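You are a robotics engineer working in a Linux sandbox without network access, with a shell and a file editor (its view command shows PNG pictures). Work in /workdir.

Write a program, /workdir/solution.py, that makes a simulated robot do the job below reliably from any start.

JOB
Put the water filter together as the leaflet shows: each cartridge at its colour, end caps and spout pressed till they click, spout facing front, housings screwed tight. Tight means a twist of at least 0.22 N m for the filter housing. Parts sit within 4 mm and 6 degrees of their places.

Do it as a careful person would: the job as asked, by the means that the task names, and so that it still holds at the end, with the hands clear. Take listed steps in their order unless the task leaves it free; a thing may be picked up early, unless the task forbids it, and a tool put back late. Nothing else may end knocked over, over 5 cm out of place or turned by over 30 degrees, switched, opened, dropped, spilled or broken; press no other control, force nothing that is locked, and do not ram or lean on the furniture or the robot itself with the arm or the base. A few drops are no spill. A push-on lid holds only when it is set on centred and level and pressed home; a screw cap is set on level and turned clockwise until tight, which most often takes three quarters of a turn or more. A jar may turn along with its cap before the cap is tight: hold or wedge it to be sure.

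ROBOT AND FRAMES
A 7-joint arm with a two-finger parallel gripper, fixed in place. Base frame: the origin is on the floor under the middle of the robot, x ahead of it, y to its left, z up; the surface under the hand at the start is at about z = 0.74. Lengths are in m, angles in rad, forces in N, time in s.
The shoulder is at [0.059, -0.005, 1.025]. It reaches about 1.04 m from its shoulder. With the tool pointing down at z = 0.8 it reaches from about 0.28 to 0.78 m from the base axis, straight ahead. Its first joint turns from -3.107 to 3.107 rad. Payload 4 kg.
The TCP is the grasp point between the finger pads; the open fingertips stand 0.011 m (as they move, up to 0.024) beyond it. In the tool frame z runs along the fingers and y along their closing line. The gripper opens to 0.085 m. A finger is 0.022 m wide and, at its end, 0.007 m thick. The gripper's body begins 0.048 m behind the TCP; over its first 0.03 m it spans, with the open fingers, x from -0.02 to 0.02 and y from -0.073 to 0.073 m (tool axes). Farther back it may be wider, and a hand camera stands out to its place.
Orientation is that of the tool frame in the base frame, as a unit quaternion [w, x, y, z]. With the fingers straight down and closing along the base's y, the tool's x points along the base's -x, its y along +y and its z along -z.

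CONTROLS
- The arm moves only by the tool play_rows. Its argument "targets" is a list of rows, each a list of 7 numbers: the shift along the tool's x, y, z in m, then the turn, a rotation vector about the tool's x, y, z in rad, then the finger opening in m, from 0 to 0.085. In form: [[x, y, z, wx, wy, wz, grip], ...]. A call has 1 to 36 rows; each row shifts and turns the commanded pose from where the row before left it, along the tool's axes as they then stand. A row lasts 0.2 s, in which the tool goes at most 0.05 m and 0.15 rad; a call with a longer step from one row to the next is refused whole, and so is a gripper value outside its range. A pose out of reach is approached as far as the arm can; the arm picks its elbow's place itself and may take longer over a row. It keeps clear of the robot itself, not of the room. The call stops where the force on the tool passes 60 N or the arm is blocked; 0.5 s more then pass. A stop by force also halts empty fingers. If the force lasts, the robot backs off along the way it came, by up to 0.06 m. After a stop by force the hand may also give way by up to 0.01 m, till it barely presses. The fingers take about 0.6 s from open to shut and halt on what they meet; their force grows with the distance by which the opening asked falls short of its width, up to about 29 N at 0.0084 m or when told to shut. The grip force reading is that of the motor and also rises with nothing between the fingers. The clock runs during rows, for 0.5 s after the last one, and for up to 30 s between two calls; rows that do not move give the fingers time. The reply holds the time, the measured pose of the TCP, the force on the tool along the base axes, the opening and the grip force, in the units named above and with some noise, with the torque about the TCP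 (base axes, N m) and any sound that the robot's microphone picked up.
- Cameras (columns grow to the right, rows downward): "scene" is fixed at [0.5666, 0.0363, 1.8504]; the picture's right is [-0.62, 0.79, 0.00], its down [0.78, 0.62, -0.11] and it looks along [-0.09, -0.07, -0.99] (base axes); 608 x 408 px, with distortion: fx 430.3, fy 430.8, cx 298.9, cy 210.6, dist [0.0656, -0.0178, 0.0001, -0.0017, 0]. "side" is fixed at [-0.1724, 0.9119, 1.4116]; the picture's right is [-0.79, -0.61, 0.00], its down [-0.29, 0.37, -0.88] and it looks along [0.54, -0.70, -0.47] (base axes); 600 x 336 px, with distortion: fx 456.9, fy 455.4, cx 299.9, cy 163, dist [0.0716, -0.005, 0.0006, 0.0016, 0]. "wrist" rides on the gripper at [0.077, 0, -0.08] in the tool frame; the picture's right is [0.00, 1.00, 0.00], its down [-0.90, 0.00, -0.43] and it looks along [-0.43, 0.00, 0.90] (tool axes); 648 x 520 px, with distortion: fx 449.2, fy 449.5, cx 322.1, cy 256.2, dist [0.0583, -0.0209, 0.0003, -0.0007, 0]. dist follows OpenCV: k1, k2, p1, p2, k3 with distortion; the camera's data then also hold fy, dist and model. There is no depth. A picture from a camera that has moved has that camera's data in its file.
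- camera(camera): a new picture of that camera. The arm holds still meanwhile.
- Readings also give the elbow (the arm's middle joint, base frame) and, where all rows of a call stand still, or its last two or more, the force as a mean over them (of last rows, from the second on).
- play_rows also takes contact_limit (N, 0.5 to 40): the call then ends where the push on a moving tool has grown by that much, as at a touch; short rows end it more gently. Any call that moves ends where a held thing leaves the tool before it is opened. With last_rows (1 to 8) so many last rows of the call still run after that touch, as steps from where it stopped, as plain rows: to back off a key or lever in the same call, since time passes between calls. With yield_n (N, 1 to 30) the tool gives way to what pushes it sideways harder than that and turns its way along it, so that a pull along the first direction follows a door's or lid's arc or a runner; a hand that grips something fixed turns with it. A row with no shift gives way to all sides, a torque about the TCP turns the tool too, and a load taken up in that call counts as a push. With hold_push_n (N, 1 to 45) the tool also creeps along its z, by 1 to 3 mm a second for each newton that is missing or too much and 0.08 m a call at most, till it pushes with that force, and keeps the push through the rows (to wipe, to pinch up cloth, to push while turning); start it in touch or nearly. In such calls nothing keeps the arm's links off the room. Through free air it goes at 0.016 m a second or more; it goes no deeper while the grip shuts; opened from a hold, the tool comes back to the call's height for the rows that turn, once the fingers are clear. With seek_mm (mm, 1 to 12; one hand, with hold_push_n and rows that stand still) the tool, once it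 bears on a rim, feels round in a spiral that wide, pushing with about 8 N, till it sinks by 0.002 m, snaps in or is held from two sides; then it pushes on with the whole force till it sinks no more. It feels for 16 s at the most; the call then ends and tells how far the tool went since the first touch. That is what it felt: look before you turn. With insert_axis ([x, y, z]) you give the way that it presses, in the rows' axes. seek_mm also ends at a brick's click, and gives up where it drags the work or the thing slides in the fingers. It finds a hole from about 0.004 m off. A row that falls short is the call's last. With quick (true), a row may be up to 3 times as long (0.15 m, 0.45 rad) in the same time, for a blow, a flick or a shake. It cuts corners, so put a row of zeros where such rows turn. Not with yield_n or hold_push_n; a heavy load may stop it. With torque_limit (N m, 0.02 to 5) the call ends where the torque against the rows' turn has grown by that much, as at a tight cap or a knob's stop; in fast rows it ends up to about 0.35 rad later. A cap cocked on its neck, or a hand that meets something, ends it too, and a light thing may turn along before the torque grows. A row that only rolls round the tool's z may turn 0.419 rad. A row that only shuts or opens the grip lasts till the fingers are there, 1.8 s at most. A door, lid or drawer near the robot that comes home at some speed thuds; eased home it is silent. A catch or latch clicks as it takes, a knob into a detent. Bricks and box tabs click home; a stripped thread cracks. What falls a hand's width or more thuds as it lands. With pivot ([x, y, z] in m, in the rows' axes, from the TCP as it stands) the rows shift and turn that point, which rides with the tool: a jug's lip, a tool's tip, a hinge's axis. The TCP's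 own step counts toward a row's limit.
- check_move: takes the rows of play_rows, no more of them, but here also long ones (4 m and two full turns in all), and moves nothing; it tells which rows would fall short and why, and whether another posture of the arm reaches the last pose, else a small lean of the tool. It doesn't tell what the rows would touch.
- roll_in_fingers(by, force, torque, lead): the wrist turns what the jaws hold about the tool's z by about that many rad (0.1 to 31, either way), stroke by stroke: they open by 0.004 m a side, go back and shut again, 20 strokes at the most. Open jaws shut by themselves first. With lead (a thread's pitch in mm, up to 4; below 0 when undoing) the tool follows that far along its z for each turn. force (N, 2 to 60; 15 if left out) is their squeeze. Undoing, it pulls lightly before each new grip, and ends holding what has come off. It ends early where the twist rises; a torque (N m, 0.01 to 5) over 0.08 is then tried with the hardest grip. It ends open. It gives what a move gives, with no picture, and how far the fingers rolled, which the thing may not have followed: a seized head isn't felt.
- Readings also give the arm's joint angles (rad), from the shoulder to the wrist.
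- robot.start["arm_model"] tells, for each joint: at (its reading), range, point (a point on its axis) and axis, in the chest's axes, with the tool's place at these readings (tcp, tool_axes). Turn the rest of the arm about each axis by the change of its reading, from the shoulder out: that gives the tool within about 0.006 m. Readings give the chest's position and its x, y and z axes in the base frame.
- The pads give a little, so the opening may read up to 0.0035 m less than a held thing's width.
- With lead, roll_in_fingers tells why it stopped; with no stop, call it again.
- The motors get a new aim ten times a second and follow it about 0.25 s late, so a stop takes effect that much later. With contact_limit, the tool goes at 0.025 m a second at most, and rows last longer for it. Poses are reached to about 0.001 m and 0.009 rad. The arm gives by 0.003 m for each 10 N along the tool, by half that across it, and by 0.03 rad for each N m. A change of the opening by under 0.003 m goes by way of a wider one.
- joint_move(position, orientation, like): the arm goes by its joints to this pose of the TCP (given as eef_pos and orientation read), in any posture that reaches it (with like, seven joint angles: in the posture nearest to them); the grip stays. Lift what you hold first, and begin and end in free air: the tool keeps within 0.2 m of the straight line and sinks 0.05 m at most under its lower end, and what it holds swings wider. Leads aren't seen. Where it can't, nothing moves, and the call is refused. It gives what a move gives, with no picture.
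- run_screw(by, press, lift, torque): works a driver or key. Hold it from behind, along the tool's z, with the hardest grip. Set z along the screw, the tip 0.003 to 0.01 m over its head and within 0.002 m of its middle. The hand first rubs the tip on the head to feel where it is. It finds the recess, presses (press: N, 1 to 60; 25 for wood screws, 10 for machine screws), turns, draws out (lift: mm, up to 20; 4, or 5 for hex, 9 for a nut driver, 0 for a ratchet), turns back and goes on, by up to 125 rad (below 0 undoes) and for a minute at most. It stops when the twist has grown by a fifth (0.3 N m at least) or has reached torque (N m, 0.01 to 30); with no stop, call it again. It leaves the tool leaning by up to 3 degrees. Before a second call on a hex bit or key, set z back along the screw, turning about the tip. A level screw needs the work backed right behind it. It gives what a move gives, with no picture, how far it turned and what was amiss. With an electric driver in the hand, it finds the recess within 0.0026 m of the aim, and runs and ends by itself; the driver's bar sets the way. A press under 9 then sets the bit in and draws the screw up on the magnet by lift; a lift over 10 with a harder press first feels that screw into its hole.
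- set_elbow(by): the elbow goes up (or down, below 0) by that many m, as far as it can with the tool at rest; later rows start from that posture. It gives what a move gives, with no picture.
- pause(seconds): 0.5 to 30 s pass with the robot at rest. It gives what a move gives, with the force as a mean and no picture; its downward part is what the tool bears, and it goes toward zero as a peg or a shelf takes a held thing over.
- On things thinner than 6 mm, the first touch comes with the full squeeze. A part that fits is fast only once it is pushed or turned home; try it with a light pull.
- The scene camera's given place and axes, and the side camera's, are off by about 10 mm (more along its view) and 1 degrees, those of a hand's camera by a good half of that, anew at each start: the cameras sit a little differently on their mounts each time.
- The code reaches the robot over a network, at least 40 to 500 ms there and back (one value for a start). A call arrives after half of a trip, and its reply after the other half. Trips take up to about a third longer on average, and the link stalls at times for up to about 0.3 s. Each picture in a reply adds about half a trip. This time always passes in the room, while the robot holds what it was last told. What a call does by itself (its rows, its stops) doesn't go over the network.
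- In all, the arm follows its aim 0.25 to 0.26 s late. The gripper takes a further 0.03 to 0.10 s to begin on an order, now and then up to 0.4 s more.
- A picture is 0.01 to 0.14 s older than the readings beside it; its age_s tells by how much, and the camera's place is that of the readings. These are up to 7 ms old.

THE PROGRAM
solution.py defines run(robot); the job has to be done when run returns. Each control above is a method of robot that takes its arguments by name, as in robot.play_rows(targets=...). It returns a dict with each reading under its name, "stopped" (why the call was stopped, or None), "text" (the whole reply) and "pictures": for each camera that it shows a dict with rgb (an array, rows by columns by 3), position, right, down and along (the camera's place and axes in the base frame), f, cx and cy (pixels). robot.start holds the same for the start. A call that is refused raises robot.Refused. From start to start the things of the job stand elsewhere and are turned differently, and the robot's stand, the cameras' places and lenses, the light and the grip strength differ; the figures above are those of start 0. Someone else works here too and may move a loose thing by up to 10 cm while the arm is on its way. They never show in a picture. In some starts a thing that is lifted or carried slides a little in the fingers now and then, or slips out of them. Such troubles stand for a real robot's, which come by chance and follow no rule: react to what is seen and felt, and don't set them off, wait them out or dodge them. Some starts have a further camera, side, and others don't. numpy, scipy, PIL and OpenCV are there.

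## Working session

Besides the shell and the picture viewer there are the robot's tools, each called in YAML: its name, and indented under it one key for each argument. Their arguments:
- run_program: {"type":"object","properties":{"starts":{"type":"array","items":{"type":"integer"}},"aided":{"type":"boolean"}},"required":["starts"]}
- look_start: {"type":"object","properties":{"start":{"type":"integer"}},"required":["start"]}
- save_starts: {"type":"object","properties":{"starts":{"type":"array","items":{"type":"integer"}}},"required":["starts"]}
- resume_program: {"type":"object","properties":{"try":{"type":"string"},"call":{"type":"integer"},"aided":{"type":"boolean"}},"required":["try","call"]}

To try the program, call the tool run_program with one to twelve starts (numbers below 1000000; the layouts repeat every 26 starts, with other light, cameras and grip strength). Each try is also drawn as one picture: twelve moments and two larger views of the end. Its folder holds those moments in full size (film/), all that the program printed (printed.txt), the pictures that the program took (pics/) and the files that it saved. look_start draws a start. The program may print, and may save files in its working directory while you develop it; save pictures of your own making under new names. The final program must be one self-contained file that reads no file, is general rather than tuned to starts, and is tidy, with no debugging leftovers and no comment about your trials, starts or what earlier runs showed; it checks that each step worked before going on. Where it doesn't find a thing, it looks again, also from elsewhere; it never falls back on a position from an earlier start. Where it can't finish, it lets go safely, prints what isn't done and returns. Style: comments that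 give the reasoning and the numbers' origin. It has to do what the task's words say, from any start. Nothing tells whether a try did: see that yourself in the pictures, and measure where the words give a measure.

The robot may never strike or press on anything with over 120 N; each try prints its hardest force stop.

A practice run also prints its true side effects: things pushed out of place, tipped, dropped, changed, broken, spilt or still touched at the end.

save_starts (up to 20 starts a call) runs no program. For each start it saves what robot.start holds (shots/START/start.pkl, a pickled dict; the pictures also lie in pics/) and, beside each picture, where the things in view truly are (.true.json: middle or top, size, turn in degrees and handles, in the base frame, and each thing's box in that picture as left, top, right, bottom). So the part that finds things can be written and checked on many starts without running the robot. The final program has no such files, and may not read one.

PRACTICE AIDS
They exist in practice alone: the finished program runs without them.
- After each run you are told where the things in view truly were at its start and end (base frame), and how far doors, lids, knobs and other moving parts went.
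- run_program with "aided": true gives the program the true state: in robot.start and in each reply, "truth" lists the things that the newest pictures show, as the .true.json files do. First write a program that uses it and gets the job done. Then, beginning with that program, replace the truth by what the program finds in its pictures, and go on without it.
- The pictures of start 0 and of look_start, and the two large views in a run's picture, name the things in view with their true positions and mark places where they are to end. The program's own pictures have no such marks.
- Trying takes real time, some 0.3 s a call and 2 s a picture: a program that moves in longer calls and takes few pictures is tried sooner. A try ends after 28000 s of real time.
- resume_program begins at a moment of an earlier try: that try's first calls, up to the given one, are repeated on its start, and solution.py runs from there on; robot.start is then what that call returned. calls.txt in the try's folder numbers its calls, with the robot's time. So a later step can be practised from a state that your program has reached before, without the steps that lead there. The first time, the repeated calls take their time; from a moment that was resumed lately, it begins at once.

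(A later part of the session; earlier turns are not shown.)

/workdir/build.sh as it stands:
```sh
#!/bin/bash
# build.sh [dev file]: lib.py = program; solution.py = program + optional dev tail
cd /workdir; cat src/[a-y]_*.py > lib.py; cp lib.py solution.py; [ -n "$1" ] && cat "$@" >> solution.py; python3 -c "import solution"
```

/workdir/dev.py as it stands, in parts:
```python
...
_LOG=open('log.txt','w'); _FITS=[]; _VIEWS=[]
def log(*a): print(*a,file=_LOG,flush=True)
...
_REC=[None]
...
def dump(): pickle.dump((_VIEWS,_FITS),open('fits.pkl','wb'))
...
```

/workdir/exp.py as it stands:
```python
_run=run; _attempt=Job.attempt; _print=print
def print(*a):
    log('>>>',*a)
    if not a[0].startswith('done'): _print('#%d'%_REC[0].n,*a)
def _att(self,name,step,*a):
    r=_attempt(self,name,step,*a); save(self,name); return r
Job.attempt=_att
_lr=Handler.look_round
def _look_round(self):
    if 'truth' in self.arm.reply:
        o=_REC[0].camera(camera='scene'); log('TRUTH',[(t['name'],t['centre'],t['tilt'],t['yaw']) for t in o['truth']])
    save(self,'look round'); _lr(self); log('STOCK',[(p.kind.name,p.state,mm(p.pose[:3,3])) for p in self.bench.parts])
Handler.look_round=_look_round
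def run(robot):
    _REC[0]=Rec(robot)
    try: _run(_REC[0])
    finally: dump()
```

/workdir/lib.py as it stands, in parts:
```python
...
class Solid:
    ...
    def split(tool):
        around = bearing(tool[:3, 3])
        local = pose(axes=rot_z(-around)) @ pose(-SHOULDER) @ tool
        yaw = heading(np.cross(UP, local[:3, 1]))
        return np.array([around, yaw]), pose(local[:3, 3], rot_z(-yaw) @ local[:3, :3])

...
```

run_program:
  starts: [1,0,2,3]
  aided: true

```text
start 1: the program crashed; ended at 2 s after 1 calls; force stops 0; side effects: none; picture: runs/015_start1/film.png
truly, at the start (base frame, m): water filter base middle [0.576, 0.058, 0.763], turned -95.0 degrees; housing gasket middle [0.44, 0.494, 0.758], turned -72.0 degrees; sediment cartridge middle [0.678, 0.361, 0.786], turned -88.0 degrees; housing gasket middle [0.466, 0.413, 0.758], turned -72.0 degrees; carbon cartridge middle [0.658, 0.513, 0.786], turned -98.0 degrees; housing gasket middle [0.493, 0.332, 0.758], turned -72.0 degrees; mineral cartridge middle [0.717, 0.287, 0.786], turned -117.0 degrees; cartridge end cap middle [0.712, 0.416, 0.747], turned -95.0 degrees; filter housing middle [0.447, -0.178, 0.795], turned -80.0 degrees; cartridge end cap middle [0.589, 0.406, 0.747], turned -104.0 degrees; filter housing middle [0.589, -0.3, 0.795], turned -71.0 degrees; cartridge end cap middle [0.601, 0.307, 0.747], turned -99.0 degrees; filter housing middle [0.561, -0.17, 0.795], turned -120.0 degrees; filter spout middle [0.707, -0.327, 0.831], turned -126.0 degrees; water filter leaflet middle [0.81, -0.012, 0.873], turned -77.0 degrees; spout block middle [0.719, -0.336, 0.752], turned -126.0 degrees
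truly, at the end (base frame, m): water filter base middle [0.576, 0.058, 0.763], turned -95.0 degrees; housing gasket middle [0.44, 0.494, 0.758], turned -72.0 degrees; sediment cartridge middle [0.678, 0.361, 0.786], turned -88.0 degrees; housing gasket middle [0.466, 0.413, 0.758], turned -72.0 degrees; carbon cartridge middle [0.658, 0.513, 0.786], turned -98.0 degrees; housing gasket middle [0.493, 0.332, 0.758], turned -72.0 degrees; mineral cartridge middle [0.717, 0.287, 0.786], turned -117.0 degrees; cartridge end cap middle [0.712, 0.416, 0.747], turned -95.0 degrees; filter housing middle [0.447, -0.178, 0.795], turned -80.0 degrees; cartridge end cap middle [0.589, 0.406, 0.747], turned -104.0 degrees; filter housing middle [0.589, -0.3, 0.795], turned -71.0 degrees; cartridge end cap middle [0.601, 0.307, 0.747], turned -99.0 degrees; filter housing middle [0.561, -0.17, 0.795], turned -120.0 degrees; filter spout middle [0.707, -0.327, 0.831], turned -126.0 degrees; water filter leaflet middle [0.81, -0.012, 0.873], turned -77.0 degrees
Traceback (most recent call last):
  File "solution.py", line 1560, in run
    try: _run(_REC[0])
         ~~~~^^^^^^^^^
  File "solution.py", line 1477, in run
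    while steps and job.attempt(*steps[0]):
                    ~~~~~~~~~~~^^^^^^^^^^^
  File "solution.py", line 1550, in _att
    r=_attempt(self,name,step,*a); save(self,name); return r
  File "solution.py", line 1456, in attempt
    step(*arguments)
    ~~~~^^^^^^^^^^^^
  File "solution.py", line 1106, in set_out
    arm.move(raised(arm.ordered, max(0.02, 1.12 - arm.tool[2, 3])))
    ~~~~~~~~^^^^^^^^^^^^^^^^^^^^^^^^^^^^^^^^^^^^^^^^^^^^^^^^^^^^^^^
  File "solution.py", line 803, in move
    stopped = self.follow([within_reach(p) for p in path(start, goal, eased(start, goal, step))])
  File "solution.py", line 1509, in _f
    r=_follow(self,poses,**o); d=inverse(self.aim)@self.reading
  File "solution.py", line 788, in follow
    stopped = self.call("play_rows", targets=rows, **options)
  File "solution.py", line 771, in call
    self.reply = getattr(self.robot, control)(**arguments)
                 ~~~~~~~~~~~~~~~~~~~~~~~~~~~~^^^^^^^^^^^^^
  File "solution.py", line 1503, in f
    log('#%d %.1f %s %s %s p=%s F=%s M=%s w=%.1f/%.0f j=%s %s'%(s.n,s.t,name if name!='play_rows' else '',ch,list(kk.items()) if len(kk)>1 or name!='play_rows' else kk['targets'],mm(o['eef_pos']),o['force'],o['moment'],o['width']*1000,o['gripper_force'],np.round(o['joint angles'],1).tolist(),' | '.join(ex)))
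    ~~~^^^^^^^^^^^^^^^^^^^^^^^^^^^^^^^^^^^^^^^^^^^^^^^^^^^^^^^^^^^^^^^^^^^^^^^^^^^^^^^^^^^^^^^^^^^^^^^^^^^^^^^^^^^^^^^^^^^^^^^^^^^^^^^^^^^^^^^^^^^^^^^^^^^^^^^^^^^^^^^^^^^^^^^^^^^^^^^^^^^^^^^^^^^^^^^^^^^^^^^^^^^^^^^^^^^^^^^^^^^^^^^^^^^^^^^^^^^^^^^^^^^^^^^^^^^^^^^^^^^^^^^^^^^^^^^^^^^^^^^^^^^^^^^^^^^^^^^^^^^^^^
  File "solution.py", line 1486, in log
    def log(*a): print(*a,file=_LOG,flush=True)
                 ~~~~~^^^^^^^^^^^^^^^^^^^^^^^^^
TypeError: print() got an unexpected keyword argument 'file'

start 0: the program crashed; ended at 2 s after 1 calls; force stops 0; side effects: none; picture: runs/015_start0/film.png
truly, at the start (base frame, m): water filter base middle [0.431, 0.007, 0.763], turned -8.0 degrees; housing gasket middle [0.427, 0.345, 0.758], turned -70.0 degrees; sediment cartridge middle [0.681, 0.256, 0.786], turned -94.0 degrees; housing gasket middle [0.456, 0.265, 0.758], turned -70.0 degrees; carbon cartridge middle [0.667, 0.319, 0.786], turned -47.0 degrees; housing gasket middle [0.484, 0.185, 0.758], turned -70.0 degrees; mineral cartridge middle [0.692, 0.114, 0.786], turned -93.0 degrees; cartridge end cap middle [0.579, 0.313, 0.747], turned -100.0 degrees; filter housing middle [0.416, -0.346, 0.795], turned 97.0 degrees; cartridge end cap middle [0.676, 0.192, 0.747], turned -75.0 degrees; filter housing middle [0.536, -0.393, 0.795], turned -69.0 degrees; cartridge end cap middle [0.606, 0.195, 0.747], turned -101.0 degrees; filter housing middle [0.657, -0.373, 0.795], turned -99.0 degrees; filter spout middle [0.65, -0.515, 0.831], turned -83.0 degrees; spout block middle [0.665, -0.514, 0.752], turned -83.0 degrees
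truly, at the end (base frame, m): water filter base middle [0.431, 0.007, 0.763], turned -8.0 degrees; housing gasket middle [0.427, 0.345, 0.758], turned -70.0 degrees; sediment cartridge middle [0.681, 0.256, 0.786], turned -94.0 degrees; housing gasket middle [0.456, 0.265, 0.758], turned -70.0 degrees; carbon cartridge middle [0.667, 0.319, 0.786], turned -47.0 degrees; housing gasket middle [0.484, 0.185, 0.758], turned -70.0 degrees; mineral cartridge middle [0.692, 0.114, 0.786], turned -93.0 degrees; cartridge end cap middle [0.579, 0.313, 0.747], turned -100.0 degrees; filter housing middle [0.416, -0.346, 0.795], turned 97.0 degrees; cartridge end cap middle [0.676, 0.192, 0.747], turned -75.0 degrees; filter housing middle [0.536, -0.393, 0.795], turned -69.0 degrees; cartridge end cap middle [0.606, 0.195, 0.747], turned -101.0 degrees; filter housing middle [0.657, -0.373, 0.795], turned -99.0 degrees; filter spout middle [0.65, -0.515, 0.831], turned -83.0 degrees
Traceback (most recent call last):
  File "solution.py", line 1560, in run
    try: _run(_REC[0])
         ~~~~^^^^^^^^^
  File "solution.py", line 1477, in run
    while steps and job.attempt(*steps[0]):
                    ~~~~~~~~~~~^^^^^^^^^^^
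  File "solution.py", line 1550, in _att
    r=_attempt(self,name,step,*a); save(self,name); return r
  File "solution.py", line 1456, in attempt
    step(*arguments)
    ~~~~^^^^^^^^^^^^
  File "solution.py", line 1106, in set_out
    arm.move(raised(arm.ordered, max(0.02, 1.12 - arm.tool[2, 3])))
    ~~~~~~~~^^^^^^^^^^^^^^^^^^^^^^^^^^^^^^^^^^^^^^^^^^^^^^^^^^^^^^^
  File "solution.py", line 803, in move
    stopped = self.follow([within_reach(p) for p in path(start, goal, eased(start, goal, step))])
  File "solution.py", line 1509, in _f
    r=_follow(self,poses,**o); d=inverse(self.aim)@self.reading
  File "solution.py", line 788, in follow
    stopped = self.call("play_rows", targets=rows, **options)
  File "solution.py", line 771, in call
    self.reply = getattr(self.robot, control)(**arguments)
                 ~~~~~~~~~~~~~~~~~~~~~~~~~~~~^^^^^^^^^^^^^
  File "solution.py", line 1503, in f
    log('#%d %.1f %s %s %s p=%s F=%s M=%s w=%.1f/%.0f j=%s %s'%(s.n,s.t,name if name!='play_rows' else '',ch,list(kk.items()) if len(kk)>1 or name!='play_rows' else kk['targets'],mm(o['eef_pos']),o['force'],o['moment'],o['width']*1000,o['gripper_force'],np.round(o['joint angles'],1).tolist(),' | '.join(ex)))
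    ~~~^^^^^^^^^^^^^^^^^^^^^^^^^^^^^^^^^^^^^^^^^^^^^^^^^^^^^^^^^^^^^^^^^^^^^^^^^^^^^^^^^^^^^^^^^^^^^^^^^^^^^^^^^^^^^^^^^^^^^^^^^^^^^^^^^^^^^^^^^^^^^^^^^^^^^^^^^^^^^^^^^^^^^^^^^^^^^^^^^^^^^^^^^^^^^^^^^^^^^^^^^^^^^^^^^^^^^^^^^^^^^^^^^^^^^^^^^^^^^^^^^^^^^^^^^^^^^^^^^^^^^^^^^^^^^^^^^^^^^^^^^^^^^^^^^^^^^^^^^^^^^^
  File "solution.py", line 1486, in log
    def log(*a): print(*a,file=_LOG,flush=True)
                 ~~~~~^^^^^^^^^^^^^^^^^^^^^^^^^
TypeError: print() got an unexpected keyword argument 'file'

start 2: the program crashed; ended at 2 s after 1 calls; force stops 0; side effects: none; picture: runs/015_start2/film.png
truly, at the start (base frame, m): water filter base middle [0.555, 0.03, 0.763], turned 9.0 degrees; housing gasket middle [0.479, 0.445, 0.758], turned -82.0 degrees; sediment cartridge middle [0.761, 0.315, 0.786], turned -108.0 degrees; housing gasket middle [0.491, 0.361, 0.758], turned -82.0 degrees; carbon cartridge middle [0.698, 0.424, 0.786], turned -104.0 degrees; housing gasket middle [0.504, 0.277, 0.758], turned -82.0 degrees; mineral cartridge middle [0.677, 0.246, 0.786], turned -127.0 degrees; cartridge end cap middle [0.597, 0.392, 0.747], turned -169.0 degrees; filter housing middle [0.556, -0.169, 0.795], turned -24.0 degrees; cartridge end cap middle [0.67, 0.319, 0.747], turned -99.0 degrees; filter housing middle [0.508, -0.319, 0.795], turned -140.0 degrees; cartridge end cap middle [0.595, 0.31, 0.747], turned -112.0 degrees; filter housing middle [0.651, -0.138, 0.795], turned -71.0 degrees; filter spout middle [0.71, -0.412, 0.831], turned -112.0 degrees; gasket rest middle [0.491, 0.361, 0.748], turned -82.0 degrees
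truly, at the end (base frame, m): water filter base middle [0.555, 0.03, 0.763], turned 9.0 degrees; housing gasket middle [0.479, 0.445, 0.758], turned -82.0 degrees; sediment cartridge middle [0.761, 0.315, 0.786], turned -108.0 degrees; housing gasket middle [0.491, 0.361, 0.758], turned -82.0 degrees; carbon cartridge middle [0.698, 0.424, 0.786], turned -104.0 degrees; housing gasket middle [0.504, 0.277, 0.758], turned -82.0 degrees; mineral cartridge middle [0.677, 0.246, 0.786], turned -127.0 degrees; cartridge end cap middle [0.597, 0.392, 0.747], turned -169.0 degrees; filter housing middle [0.556, -0.169, 0.795], turned -24.0 degrees; cartridge end cap middle [0.67, 0.319, 0.747], turned -99.0 degrees; filter housing middle [0.508, -0.319, 0.795], turned -140.0 degrees; cartridge end cap middle [0.595, 0.31, 0.747], turned -112.0 degrees; filter housing middle [0.651, -0.138, 0.795], turned -71.0 degrees; filter spout middle [0.71, -0.412, 0.831], turned -112.0 degrees; gasket rest middle [0.491, 0.361, 0.748], turned -82.0 degrees
Traceback (most recent call last):
  File "solution.py", line 1560, in run
    try: _run(_REC[0])
         ~~~~^^^^^^^^^
  File "solution.py", line 1477, in run
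    while steps and job.attempt(*steps[0]):
                    ~~~~~~~~~~~^^^^^^^^^^^
  File "solution.py", line 1550, in _att
    r=_attempt(self,name,step,*a); save(self,name); return r
  File "solution.py", line 1456, in attempt
    step(*arguments)
    ~~~~^^^^^^^^^^^^
  File "solution.py", line 1106, in set_out
    arm.move(raised(arm.ordered, max(0.02, 1.12 - arm.tool[2, 3])))
    ~~~~~~~~^^^^^^^^^^^^^^^^^^^^^^^^^^^^^^^^^^^^^^^^^^^^^^^^^^^^^^^
  File "solution.py", line 803, in move
    stopped = self.follow([within_reach(p) for p in path(start, goal, eased(start, goal, step))])
  File "solution.py", line 1509, in _f
    r=_follow(self,poses,**o); d=inverse(self.aim)@self.reading
  File "solution.py", line 788, in follow
    stopped = self.call("play_rows", targets=rows, **options)
  File "solution.py", line 771, in call
    self.reply = getattr(self.robot, control)(**arguments)
                 ~~~~~~~~~~~~~~~~~~~~~~~~~~~~^^^^^^^^^^^^^
  File "solution.py", line 1503, in f
    log('#%d %.1f %s %s %s p=%s F=%s M=%s w=%.1f/%.0f j=%s %s'%(s.n,s.t,name if name!='play_rows' else '',ch,list(kk.items()) if len(kk)>1 or name!='play_rows' else kk['targets'],mm(o['eef_pos']),o['force'],o['moment'],o['width']*1000,o['gripper_force'],np.round(o['joint angles'],1).tolist(),' | '.join(ex)))
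    ~~~^^^^^^^^^^^^^^^^^^^^^^^^^^^^^^^^^^^^^^^^^^^^^^^^^^^^^^^^^^^^^^^^^^^^^^^^^^^^^^^^^^^^^^^^^^^^^^^^^^^^^^^^^^^^^^^^^^^^^^^^^^^^^^^^^^^^^^^^^^^^^^^^^^^^^^^^^^^^^^^^^^^^^^^^^^^^^^^^^^^^^^^^^^^^^^^^^^^^^^^^^^^^^^^^^^^^^^^^^^^^^^^^^^^^^^^^^^^^^^^^^^^^^^^^^^^^^^^^^^^^^^^^^^^^^^^^^^^^^^^^^^^^^^^^^^^^^^^^^^^^^^
  File "solution.py", line 1486, in log
    def log(*a): print(*a,file=_LOG,flush=True)
                 ~~~~~^^^^^^^^^^^^^^^^^^^^^^^^^
TypeError: print() got an unexpected keyword argument 'file'

start 3: the program crashed; ended at 2 s after 1 calls; force stops 0; side effects: none; picture: runs/015_start3/film.png
truly, at the start (base frame, m): water filter base middle [0.482, -0.014, 0.763], turned 43.0 degrees; housing gasket middle [0.472, 0.393, 0.758], turned -77.0 degrees; sediment cartridge middle [0.793, 0.174, 0.786], turned -58.0 degrees; housing gasket middle [0.491, 0.31, 0.758], turned -77.0 degrees; carbon cartridge middle [0.86, 0.304, 0.786], turned -127.0 degrees; housing gasket middle [0.511, 0.227, 0.758], turned -77.0 degrees; mineral cartridge middle [0.709, 0.197, 0.786], turned -23.0 degrees; cartridge end cap middle [0.609, 0.368, 0.747], turned -79.0 degrees; filter housing middle [0.488, -0.242, 0.795], turned -54.0 degrees; cartridge end cap middle [0.608, 0.192, 0.747], turned -85.0 degrees; filter housing middle [0.567, -0.359, 0.795], turned -106.0 degrees; cartridge end cap middle [0.701, 0.134, 0.747], turned -78.0 degrees; filter housing middle [0.6, -0.252, 0.795], turned -103.0 degrees; filter spout middle [0.645, -0.478, 0.831], turned -96.0 degrees; spout block middle [0.659, -0.479, 0.752], turned -96.0 degrees
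truly, at the end (base frame, m): water filter base middle [0.482, -0.014, 0.763], turned 43.0 degrees; housing gasket middle [0.472, 0.393, 0.758], turned -77.0 degrees; sediment cartridge middle [0.793, 0.174, 0.786], turned -58.0 degrees; housing gasket middle [0.491, 0.31, 0.758], turned -77.0 degrees; carbon cartridge middle [0.86, 0.304, 0.786], turned -127.0 degrees; housing gasket middle [0.511, 0.227, 0.758], turned -77.0 degrees; mineral cartridge middle [0.709, 0.197, 0.786], turned -23.0 degrees; cartridge end cap middle [0.609, 0.368, 0.747], turned -79.0 degrees; filter housing middle [0.488, -0.242, 0.795], turned -54.0 degrees; cartridge end cap middle [0.608, 0.192, 0.747], turned -85.0 degrees; filter housing middle [0.567, -0.359, 0.795], turned -106.0 degrees; cartridge end cap middle [0.701, 0.134, 0.747], turned -78.0 degrees; filter housing middle [0.6, -0.252, 0.795], turned -103.0 degrees; filter spout middle [0.645, -0.478, 0.831], turned -96.0 degrees
Traceback (most recent call last):
  File "solution.py", line 1560, in run
    try: _run(_REC[0])
         ~~~~^^^^^^^^^
  File "solution.py", line 1477, in run
    while steps and job.attempt(*steps[0]):
                    ~~~~~~~~~~~^^^^^^^^^^^
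  File "solution.py", line 1550, in _att
    r=_attempt(self,name,step,*a); save(self,name); return r
  File "solution.py", line 1456, in attempt
    step(*arguments)
    ~~~~^^^^^^^^^^^^
  File "solution.py", line 1106, in set_out
    arm.move(raised(arm.ordered, max(0.02, 1.12 - arm.tool[2, 3])))
    ~~~~~~~~^^^^^^^^^^^^^^^^^^^^^^^^^^^^^^^^^^^^^^^^^^^^^^^^^^^^^^^
  File "solution.py", line 803, in move
    stopped = self.follow([within_reach(p) for p in path(start, goal, eased(start, goal, step))])
  File "solution.py", line 1509, in _f
    r=_follow(self,poses,**o); d=inverse(self.aim)@self.reading
  File "solution.py", line 788, in follow
    stopped = self.call("play_rows", targets=rows, **options)
  File "solution.py", line 771, in call
    self.reply = getattr(self.robot, control)(**arguments)
                 ~~~~~~~~~~~~~~~~~~~~~~~~~~~~^^^^^^^^^^^^^
  File "solution.py", line 1503, in f
    log('#%d %.1f %s %s %s p=%s F=%s M=%s w=%.1f/%.0f j=%s %s'%(s.n,s.t,name if name!='play_rows' else '',ch,list(kk.items()) if len(kk)>1 or name!='play_rows' else kk['targets'],mm(o['eef_pos']),o['force'],o['moment'],o['width']*1000,o['gripper_force'],np.round(o['joint angles'],1).tolist(),' | '.join(ex)))
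    ~~~^^^^^^^^^^^^^^^^^^^^^^^^^^^^^^^^^^^^^^^^^^^^^^^^^^^^^^^^^^^^^^^^^^^^^^^^^^^^^^^^^^^^^^^^^^^^^^^^^^^^^^^^^^^^^^^^^^^^^^^^^^^^^^^^^^^^^^^^^^^^^^^^^^^^^^^^^^^^^^^^^^^^^^^^^^^^^^^^^^^^^^^^^^^^^^^^^^^^^^^^^^^^^^^^^^^^^^^^^^^^^^^^^^^^^^^^^^^^^^^^^^^^^^^^^^^^^^^^^^^^^^^^^^^^^^^^^^^^^^^^^^^^^^^^^^^^^^^^^^^^^^
  File "solution.py", line 1486, in log
    def log(*a): print(*a,file=_LOG,flush=True)
                 ~~~~~^^^^^^^^^^^^^^^^^^^^^^^^^
TypeError: print() got an unexpected keyword argument 'file'
```

```bash
cd /workdir && python3 - <<'E'
s=open('dev.py').read()
s=s.replace("def log(*a): print(*a,file=_LOG,flush=True)","def log(*a): _LOG.write(' '.join(map(str,a))+'\\n'); _LOG.flush()")
open('dev.py','w').write(s)
s=open('exp.py').read()
s=s.replace("""    try: _run(_REC[0])
    finally: dump()""","""    try: _run(_REC[0])
    except Exception:
        import traceback; t=traceback.format_exc(); log(t); _print('CRASH',[l[:110] for l in t.split('\\n') if 'File' in l or 'Error' in l][-4:])
    finally: dump()""")
open('exp.py','w').write(s)
E
./build.sh dev.py exp.py
```

```text
(no output)
```

run_program:
  starts: [1,2]
  aided: true

```text
start 1: the program ran to its end; ended at 365 s after 164 calls; force stops 0; side effects: none; picture: runs/016_start1/film.png
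truly, at the start (base frame, m): water filter base middle [0.576, 0.058, 0.763], turned -95.0 degrees; housing gasket middle [0.44, 0.494, 0.758], turned -72.0 degrees; sediment cartridge middle [0.678, 0.361, 0.786], turned -88.0 degrees; housing gasket middle [0.466, 0.413, 0.758], turned -72.0 degrees; carbon cartridge middle [0.658, 0.513, 0.786], turned -98.0 degrees; housing gasket middle [0.493, 0.332, 0.758], turned -72.0 degrees; mineral cartridge middle [0.717, 0.287, 0.786], turned -117.0 degrees; cartridge end cap middle [0.712, 0.416, 0.747], turned -95.0 degrees; filter housing middle [0.447, -0.178, 0.795], turned -80.0 degrees; cartridge end cap middle [0.589, 0.406, 0.747], turned -104.0 degrees; filter housing middle [0.589, -0.3, 0.795], turned -71.0 degrees; cartridge end cap middle [0.601, 0.307, 0.747], turned -99.0 degrees; filter housing middle [0.561, -0.17, 0.795], turned -120.0 degrees; filter spout middle [0.707, -0.327, 0.831], turned -126.0 degrees; water filter leaflet middle [0.81, -0.012, 0.873], turned -77.0 degrees; spout block middle [0.719, -0.336, 0.752], turned -126.0 degrees
truly, at the end (base frame, m): water filter base middle [0.576, 0.058, 0.763], turned -95.0 degrees; housing gasket middle [0.437, 0.494, 0.758], turned -71.0 degrees; sediment cartridge middle [0.678, 0.361, 0.786], turned -88.0 degrees; housing gasket middle [0.578, 0.07, 0.77], turned -107.0 degrees; carbon cartridge middle [0.658, 0.513, 0.786], turned -98.0 degrees; housing gasket middle [0.585, 0.158, 0.77], turned -108.0 degrees; mineral cartridge middle [0.717, 0.287, 0.786], turned -117.0 degrees; cartridge end cap middle [0.712, 0.416, 0.747], turned -95.0 degrees; filter housing middle [0.447, -0.178, 0.795], turned -80.0 degrees; cartridge end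 cap middle [0.589, 0.406, 0.747], turned -104.0 degrees; filter housing middle [0.589, -0.3, 0.795], turned -71.0 degrees; cartridge end cap middle [0.601, 0.307, 0.747], turned -99.0 degrees; filter housing middle [0.561, -0.17, 0.795], turned -120.0 degrees; filter spout middle [0.707, -0.327, 0.831], turned -126.0 degrees; gasket rest middle [0.466, 0.413, 0.748], turned -72.0 degrees
#64 gasket at the green label: the hand can't set the gasket down as it holds it
#85 gasket at the green label: the hand can't set the gasket down as it holds it
#108 gasket at the green label: the hand can't set the gasket down as it holds it
#132 gasket at the green label: the hand can't set the gasket down as it holds it
#155 gasket at the green label: the hand can't set the gasket down as it holds it
#164 NOT done: gasket at the green label, cartridge at the white label, cartridge at the black label, cartridge at the green label, end cap at the white label, end cap at the black label, end cap at the green label, housing at the white label, housing at the black label, housing at the green label, spout

start 2: the program ran to its end; ended at 196 s after 105 calls; force stops 1, the hardest at 70 N; side effects: filter base is still touched; filter gasket is still touched; picture: runs/016_start2/film.png
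truly, at the start (base frame, m): water filter base middle [0.555, 0.03, 0.763], turned 9.0 degrees; housing gasket middle [0.479, 0.445, 0.758], turned -82.0 degrees; sediment cartridge middle [0.761, 0.315, 0.786], turned -108.0 degrees; housing gasket middle [0.491, 0.361, 0.758], turned -82.0 degrees; carbon cartridge middle [0.698, 0.424, 0.786], turned -104.0 degrees; housing gasket middle [0.504, 0.277, 0.758], turned -82.0 degrees; mineral cartridge middle [0.677, 0.246, 0.786], turned -127.0 degrees; cartridge end cap middle [0.597, 0.392, 0.747], turned -169.0 degrees; filter housing middle [0.556, -0.169, 0.795], turned -24.0 degrees; cartridge end cap middle [0.67, 0.319, 0.747], turned -99.0 degrees; filter housing middle [0.508, -0.319, 0.795], turned -140.0 degrees; cartridge end cap middle [0.595, 0.31, 0.747], turned -112.0 degrees; filter housing middle [0.651, -0.138, 0.795], turned -71.0 degrees; filter spout middle [0.71, -0.412, 0.831], turned -112.0 degrees; gasket rest middle [0.491, 0.361, 0.748], turned -82.0 degrees
truly, at the end (base frame, m): water filter base middle [0.555, 0.03, 0.763], turned 9.0 degrees; housing gasket middle [0.543, 0.028, 0.783], turned -101.0 degrees; sediment cartridge middle [0.761, 0.315, 0.786], turned -108.0 degrees; housing gasket middle [0.588, 0.104, 0.763], turned 55.0 degrees; carbon cartridge middle [0.698, 0.424, 0.786], turned -104.0 degrees; housing gasket middle [0.457, 0.013, 0.77], turned -57.0 degrees; mineral cartridge middle [0.677, 0.246, 0.786], turned -127.0 degrees; cartridge end cap middle [0.597, 0.392, 0.747], turned -169.0 degrees; filter housing middle [0.556, -0.169, 0.795], turned -24.0 degrees; cartridge end cap middle [0.67, 0.319, 0.747], turned -99.0 degrees; filter housing middle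 [0.508, -0.319, 0.795], turned -140.0 degrees; cartridge end cap middle [0.595, 0.31, 0.747], turned -112.0 degrees; filter housing middle [0.651, -0.139, 0.795], turned -71.0 degrees; filter spout middle [0.71, -0.412, 0.831], turned -112.0 degrees; gasket rest middle [0.491, 0.361, 0.748], turned -82.0 degrees; water filter leaflet middle [0.918, -0.003, 0.873], turned -86.0 degrees
#47 gasket at the black label: the hand can't set the gasket down as it holds it
#55 gasket at the black label: a move was stopped: stopped in row 8: the held thing left the tool; the commanded pose is now the measured one
#100 gasket at the black label: a move was stopped: stopped in row 14: the force on the tool passed its limit at 70 N (the readings are from after the stop); the commanded pose is now the measured one
#101 gasket at the black label: a pose was out of the arm's reach
#102 gasket at the black label: a pose was out of the arm's reach
#103 on leaving: a pose was out of the arm's reach
#104 on leaving: a pose was out of the arm's reach
#105 on leaving: a pose was out of the arm's reach
#105 NOT done: gasket at the black label, gasket at the green label, cartridge at the white label, cartridge at the black label, cartridge at the green label, end cap at the white label, end cap at the black label, end cap at the green label, housing at the white label, housing at the black label, housing at the green label, spout
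```

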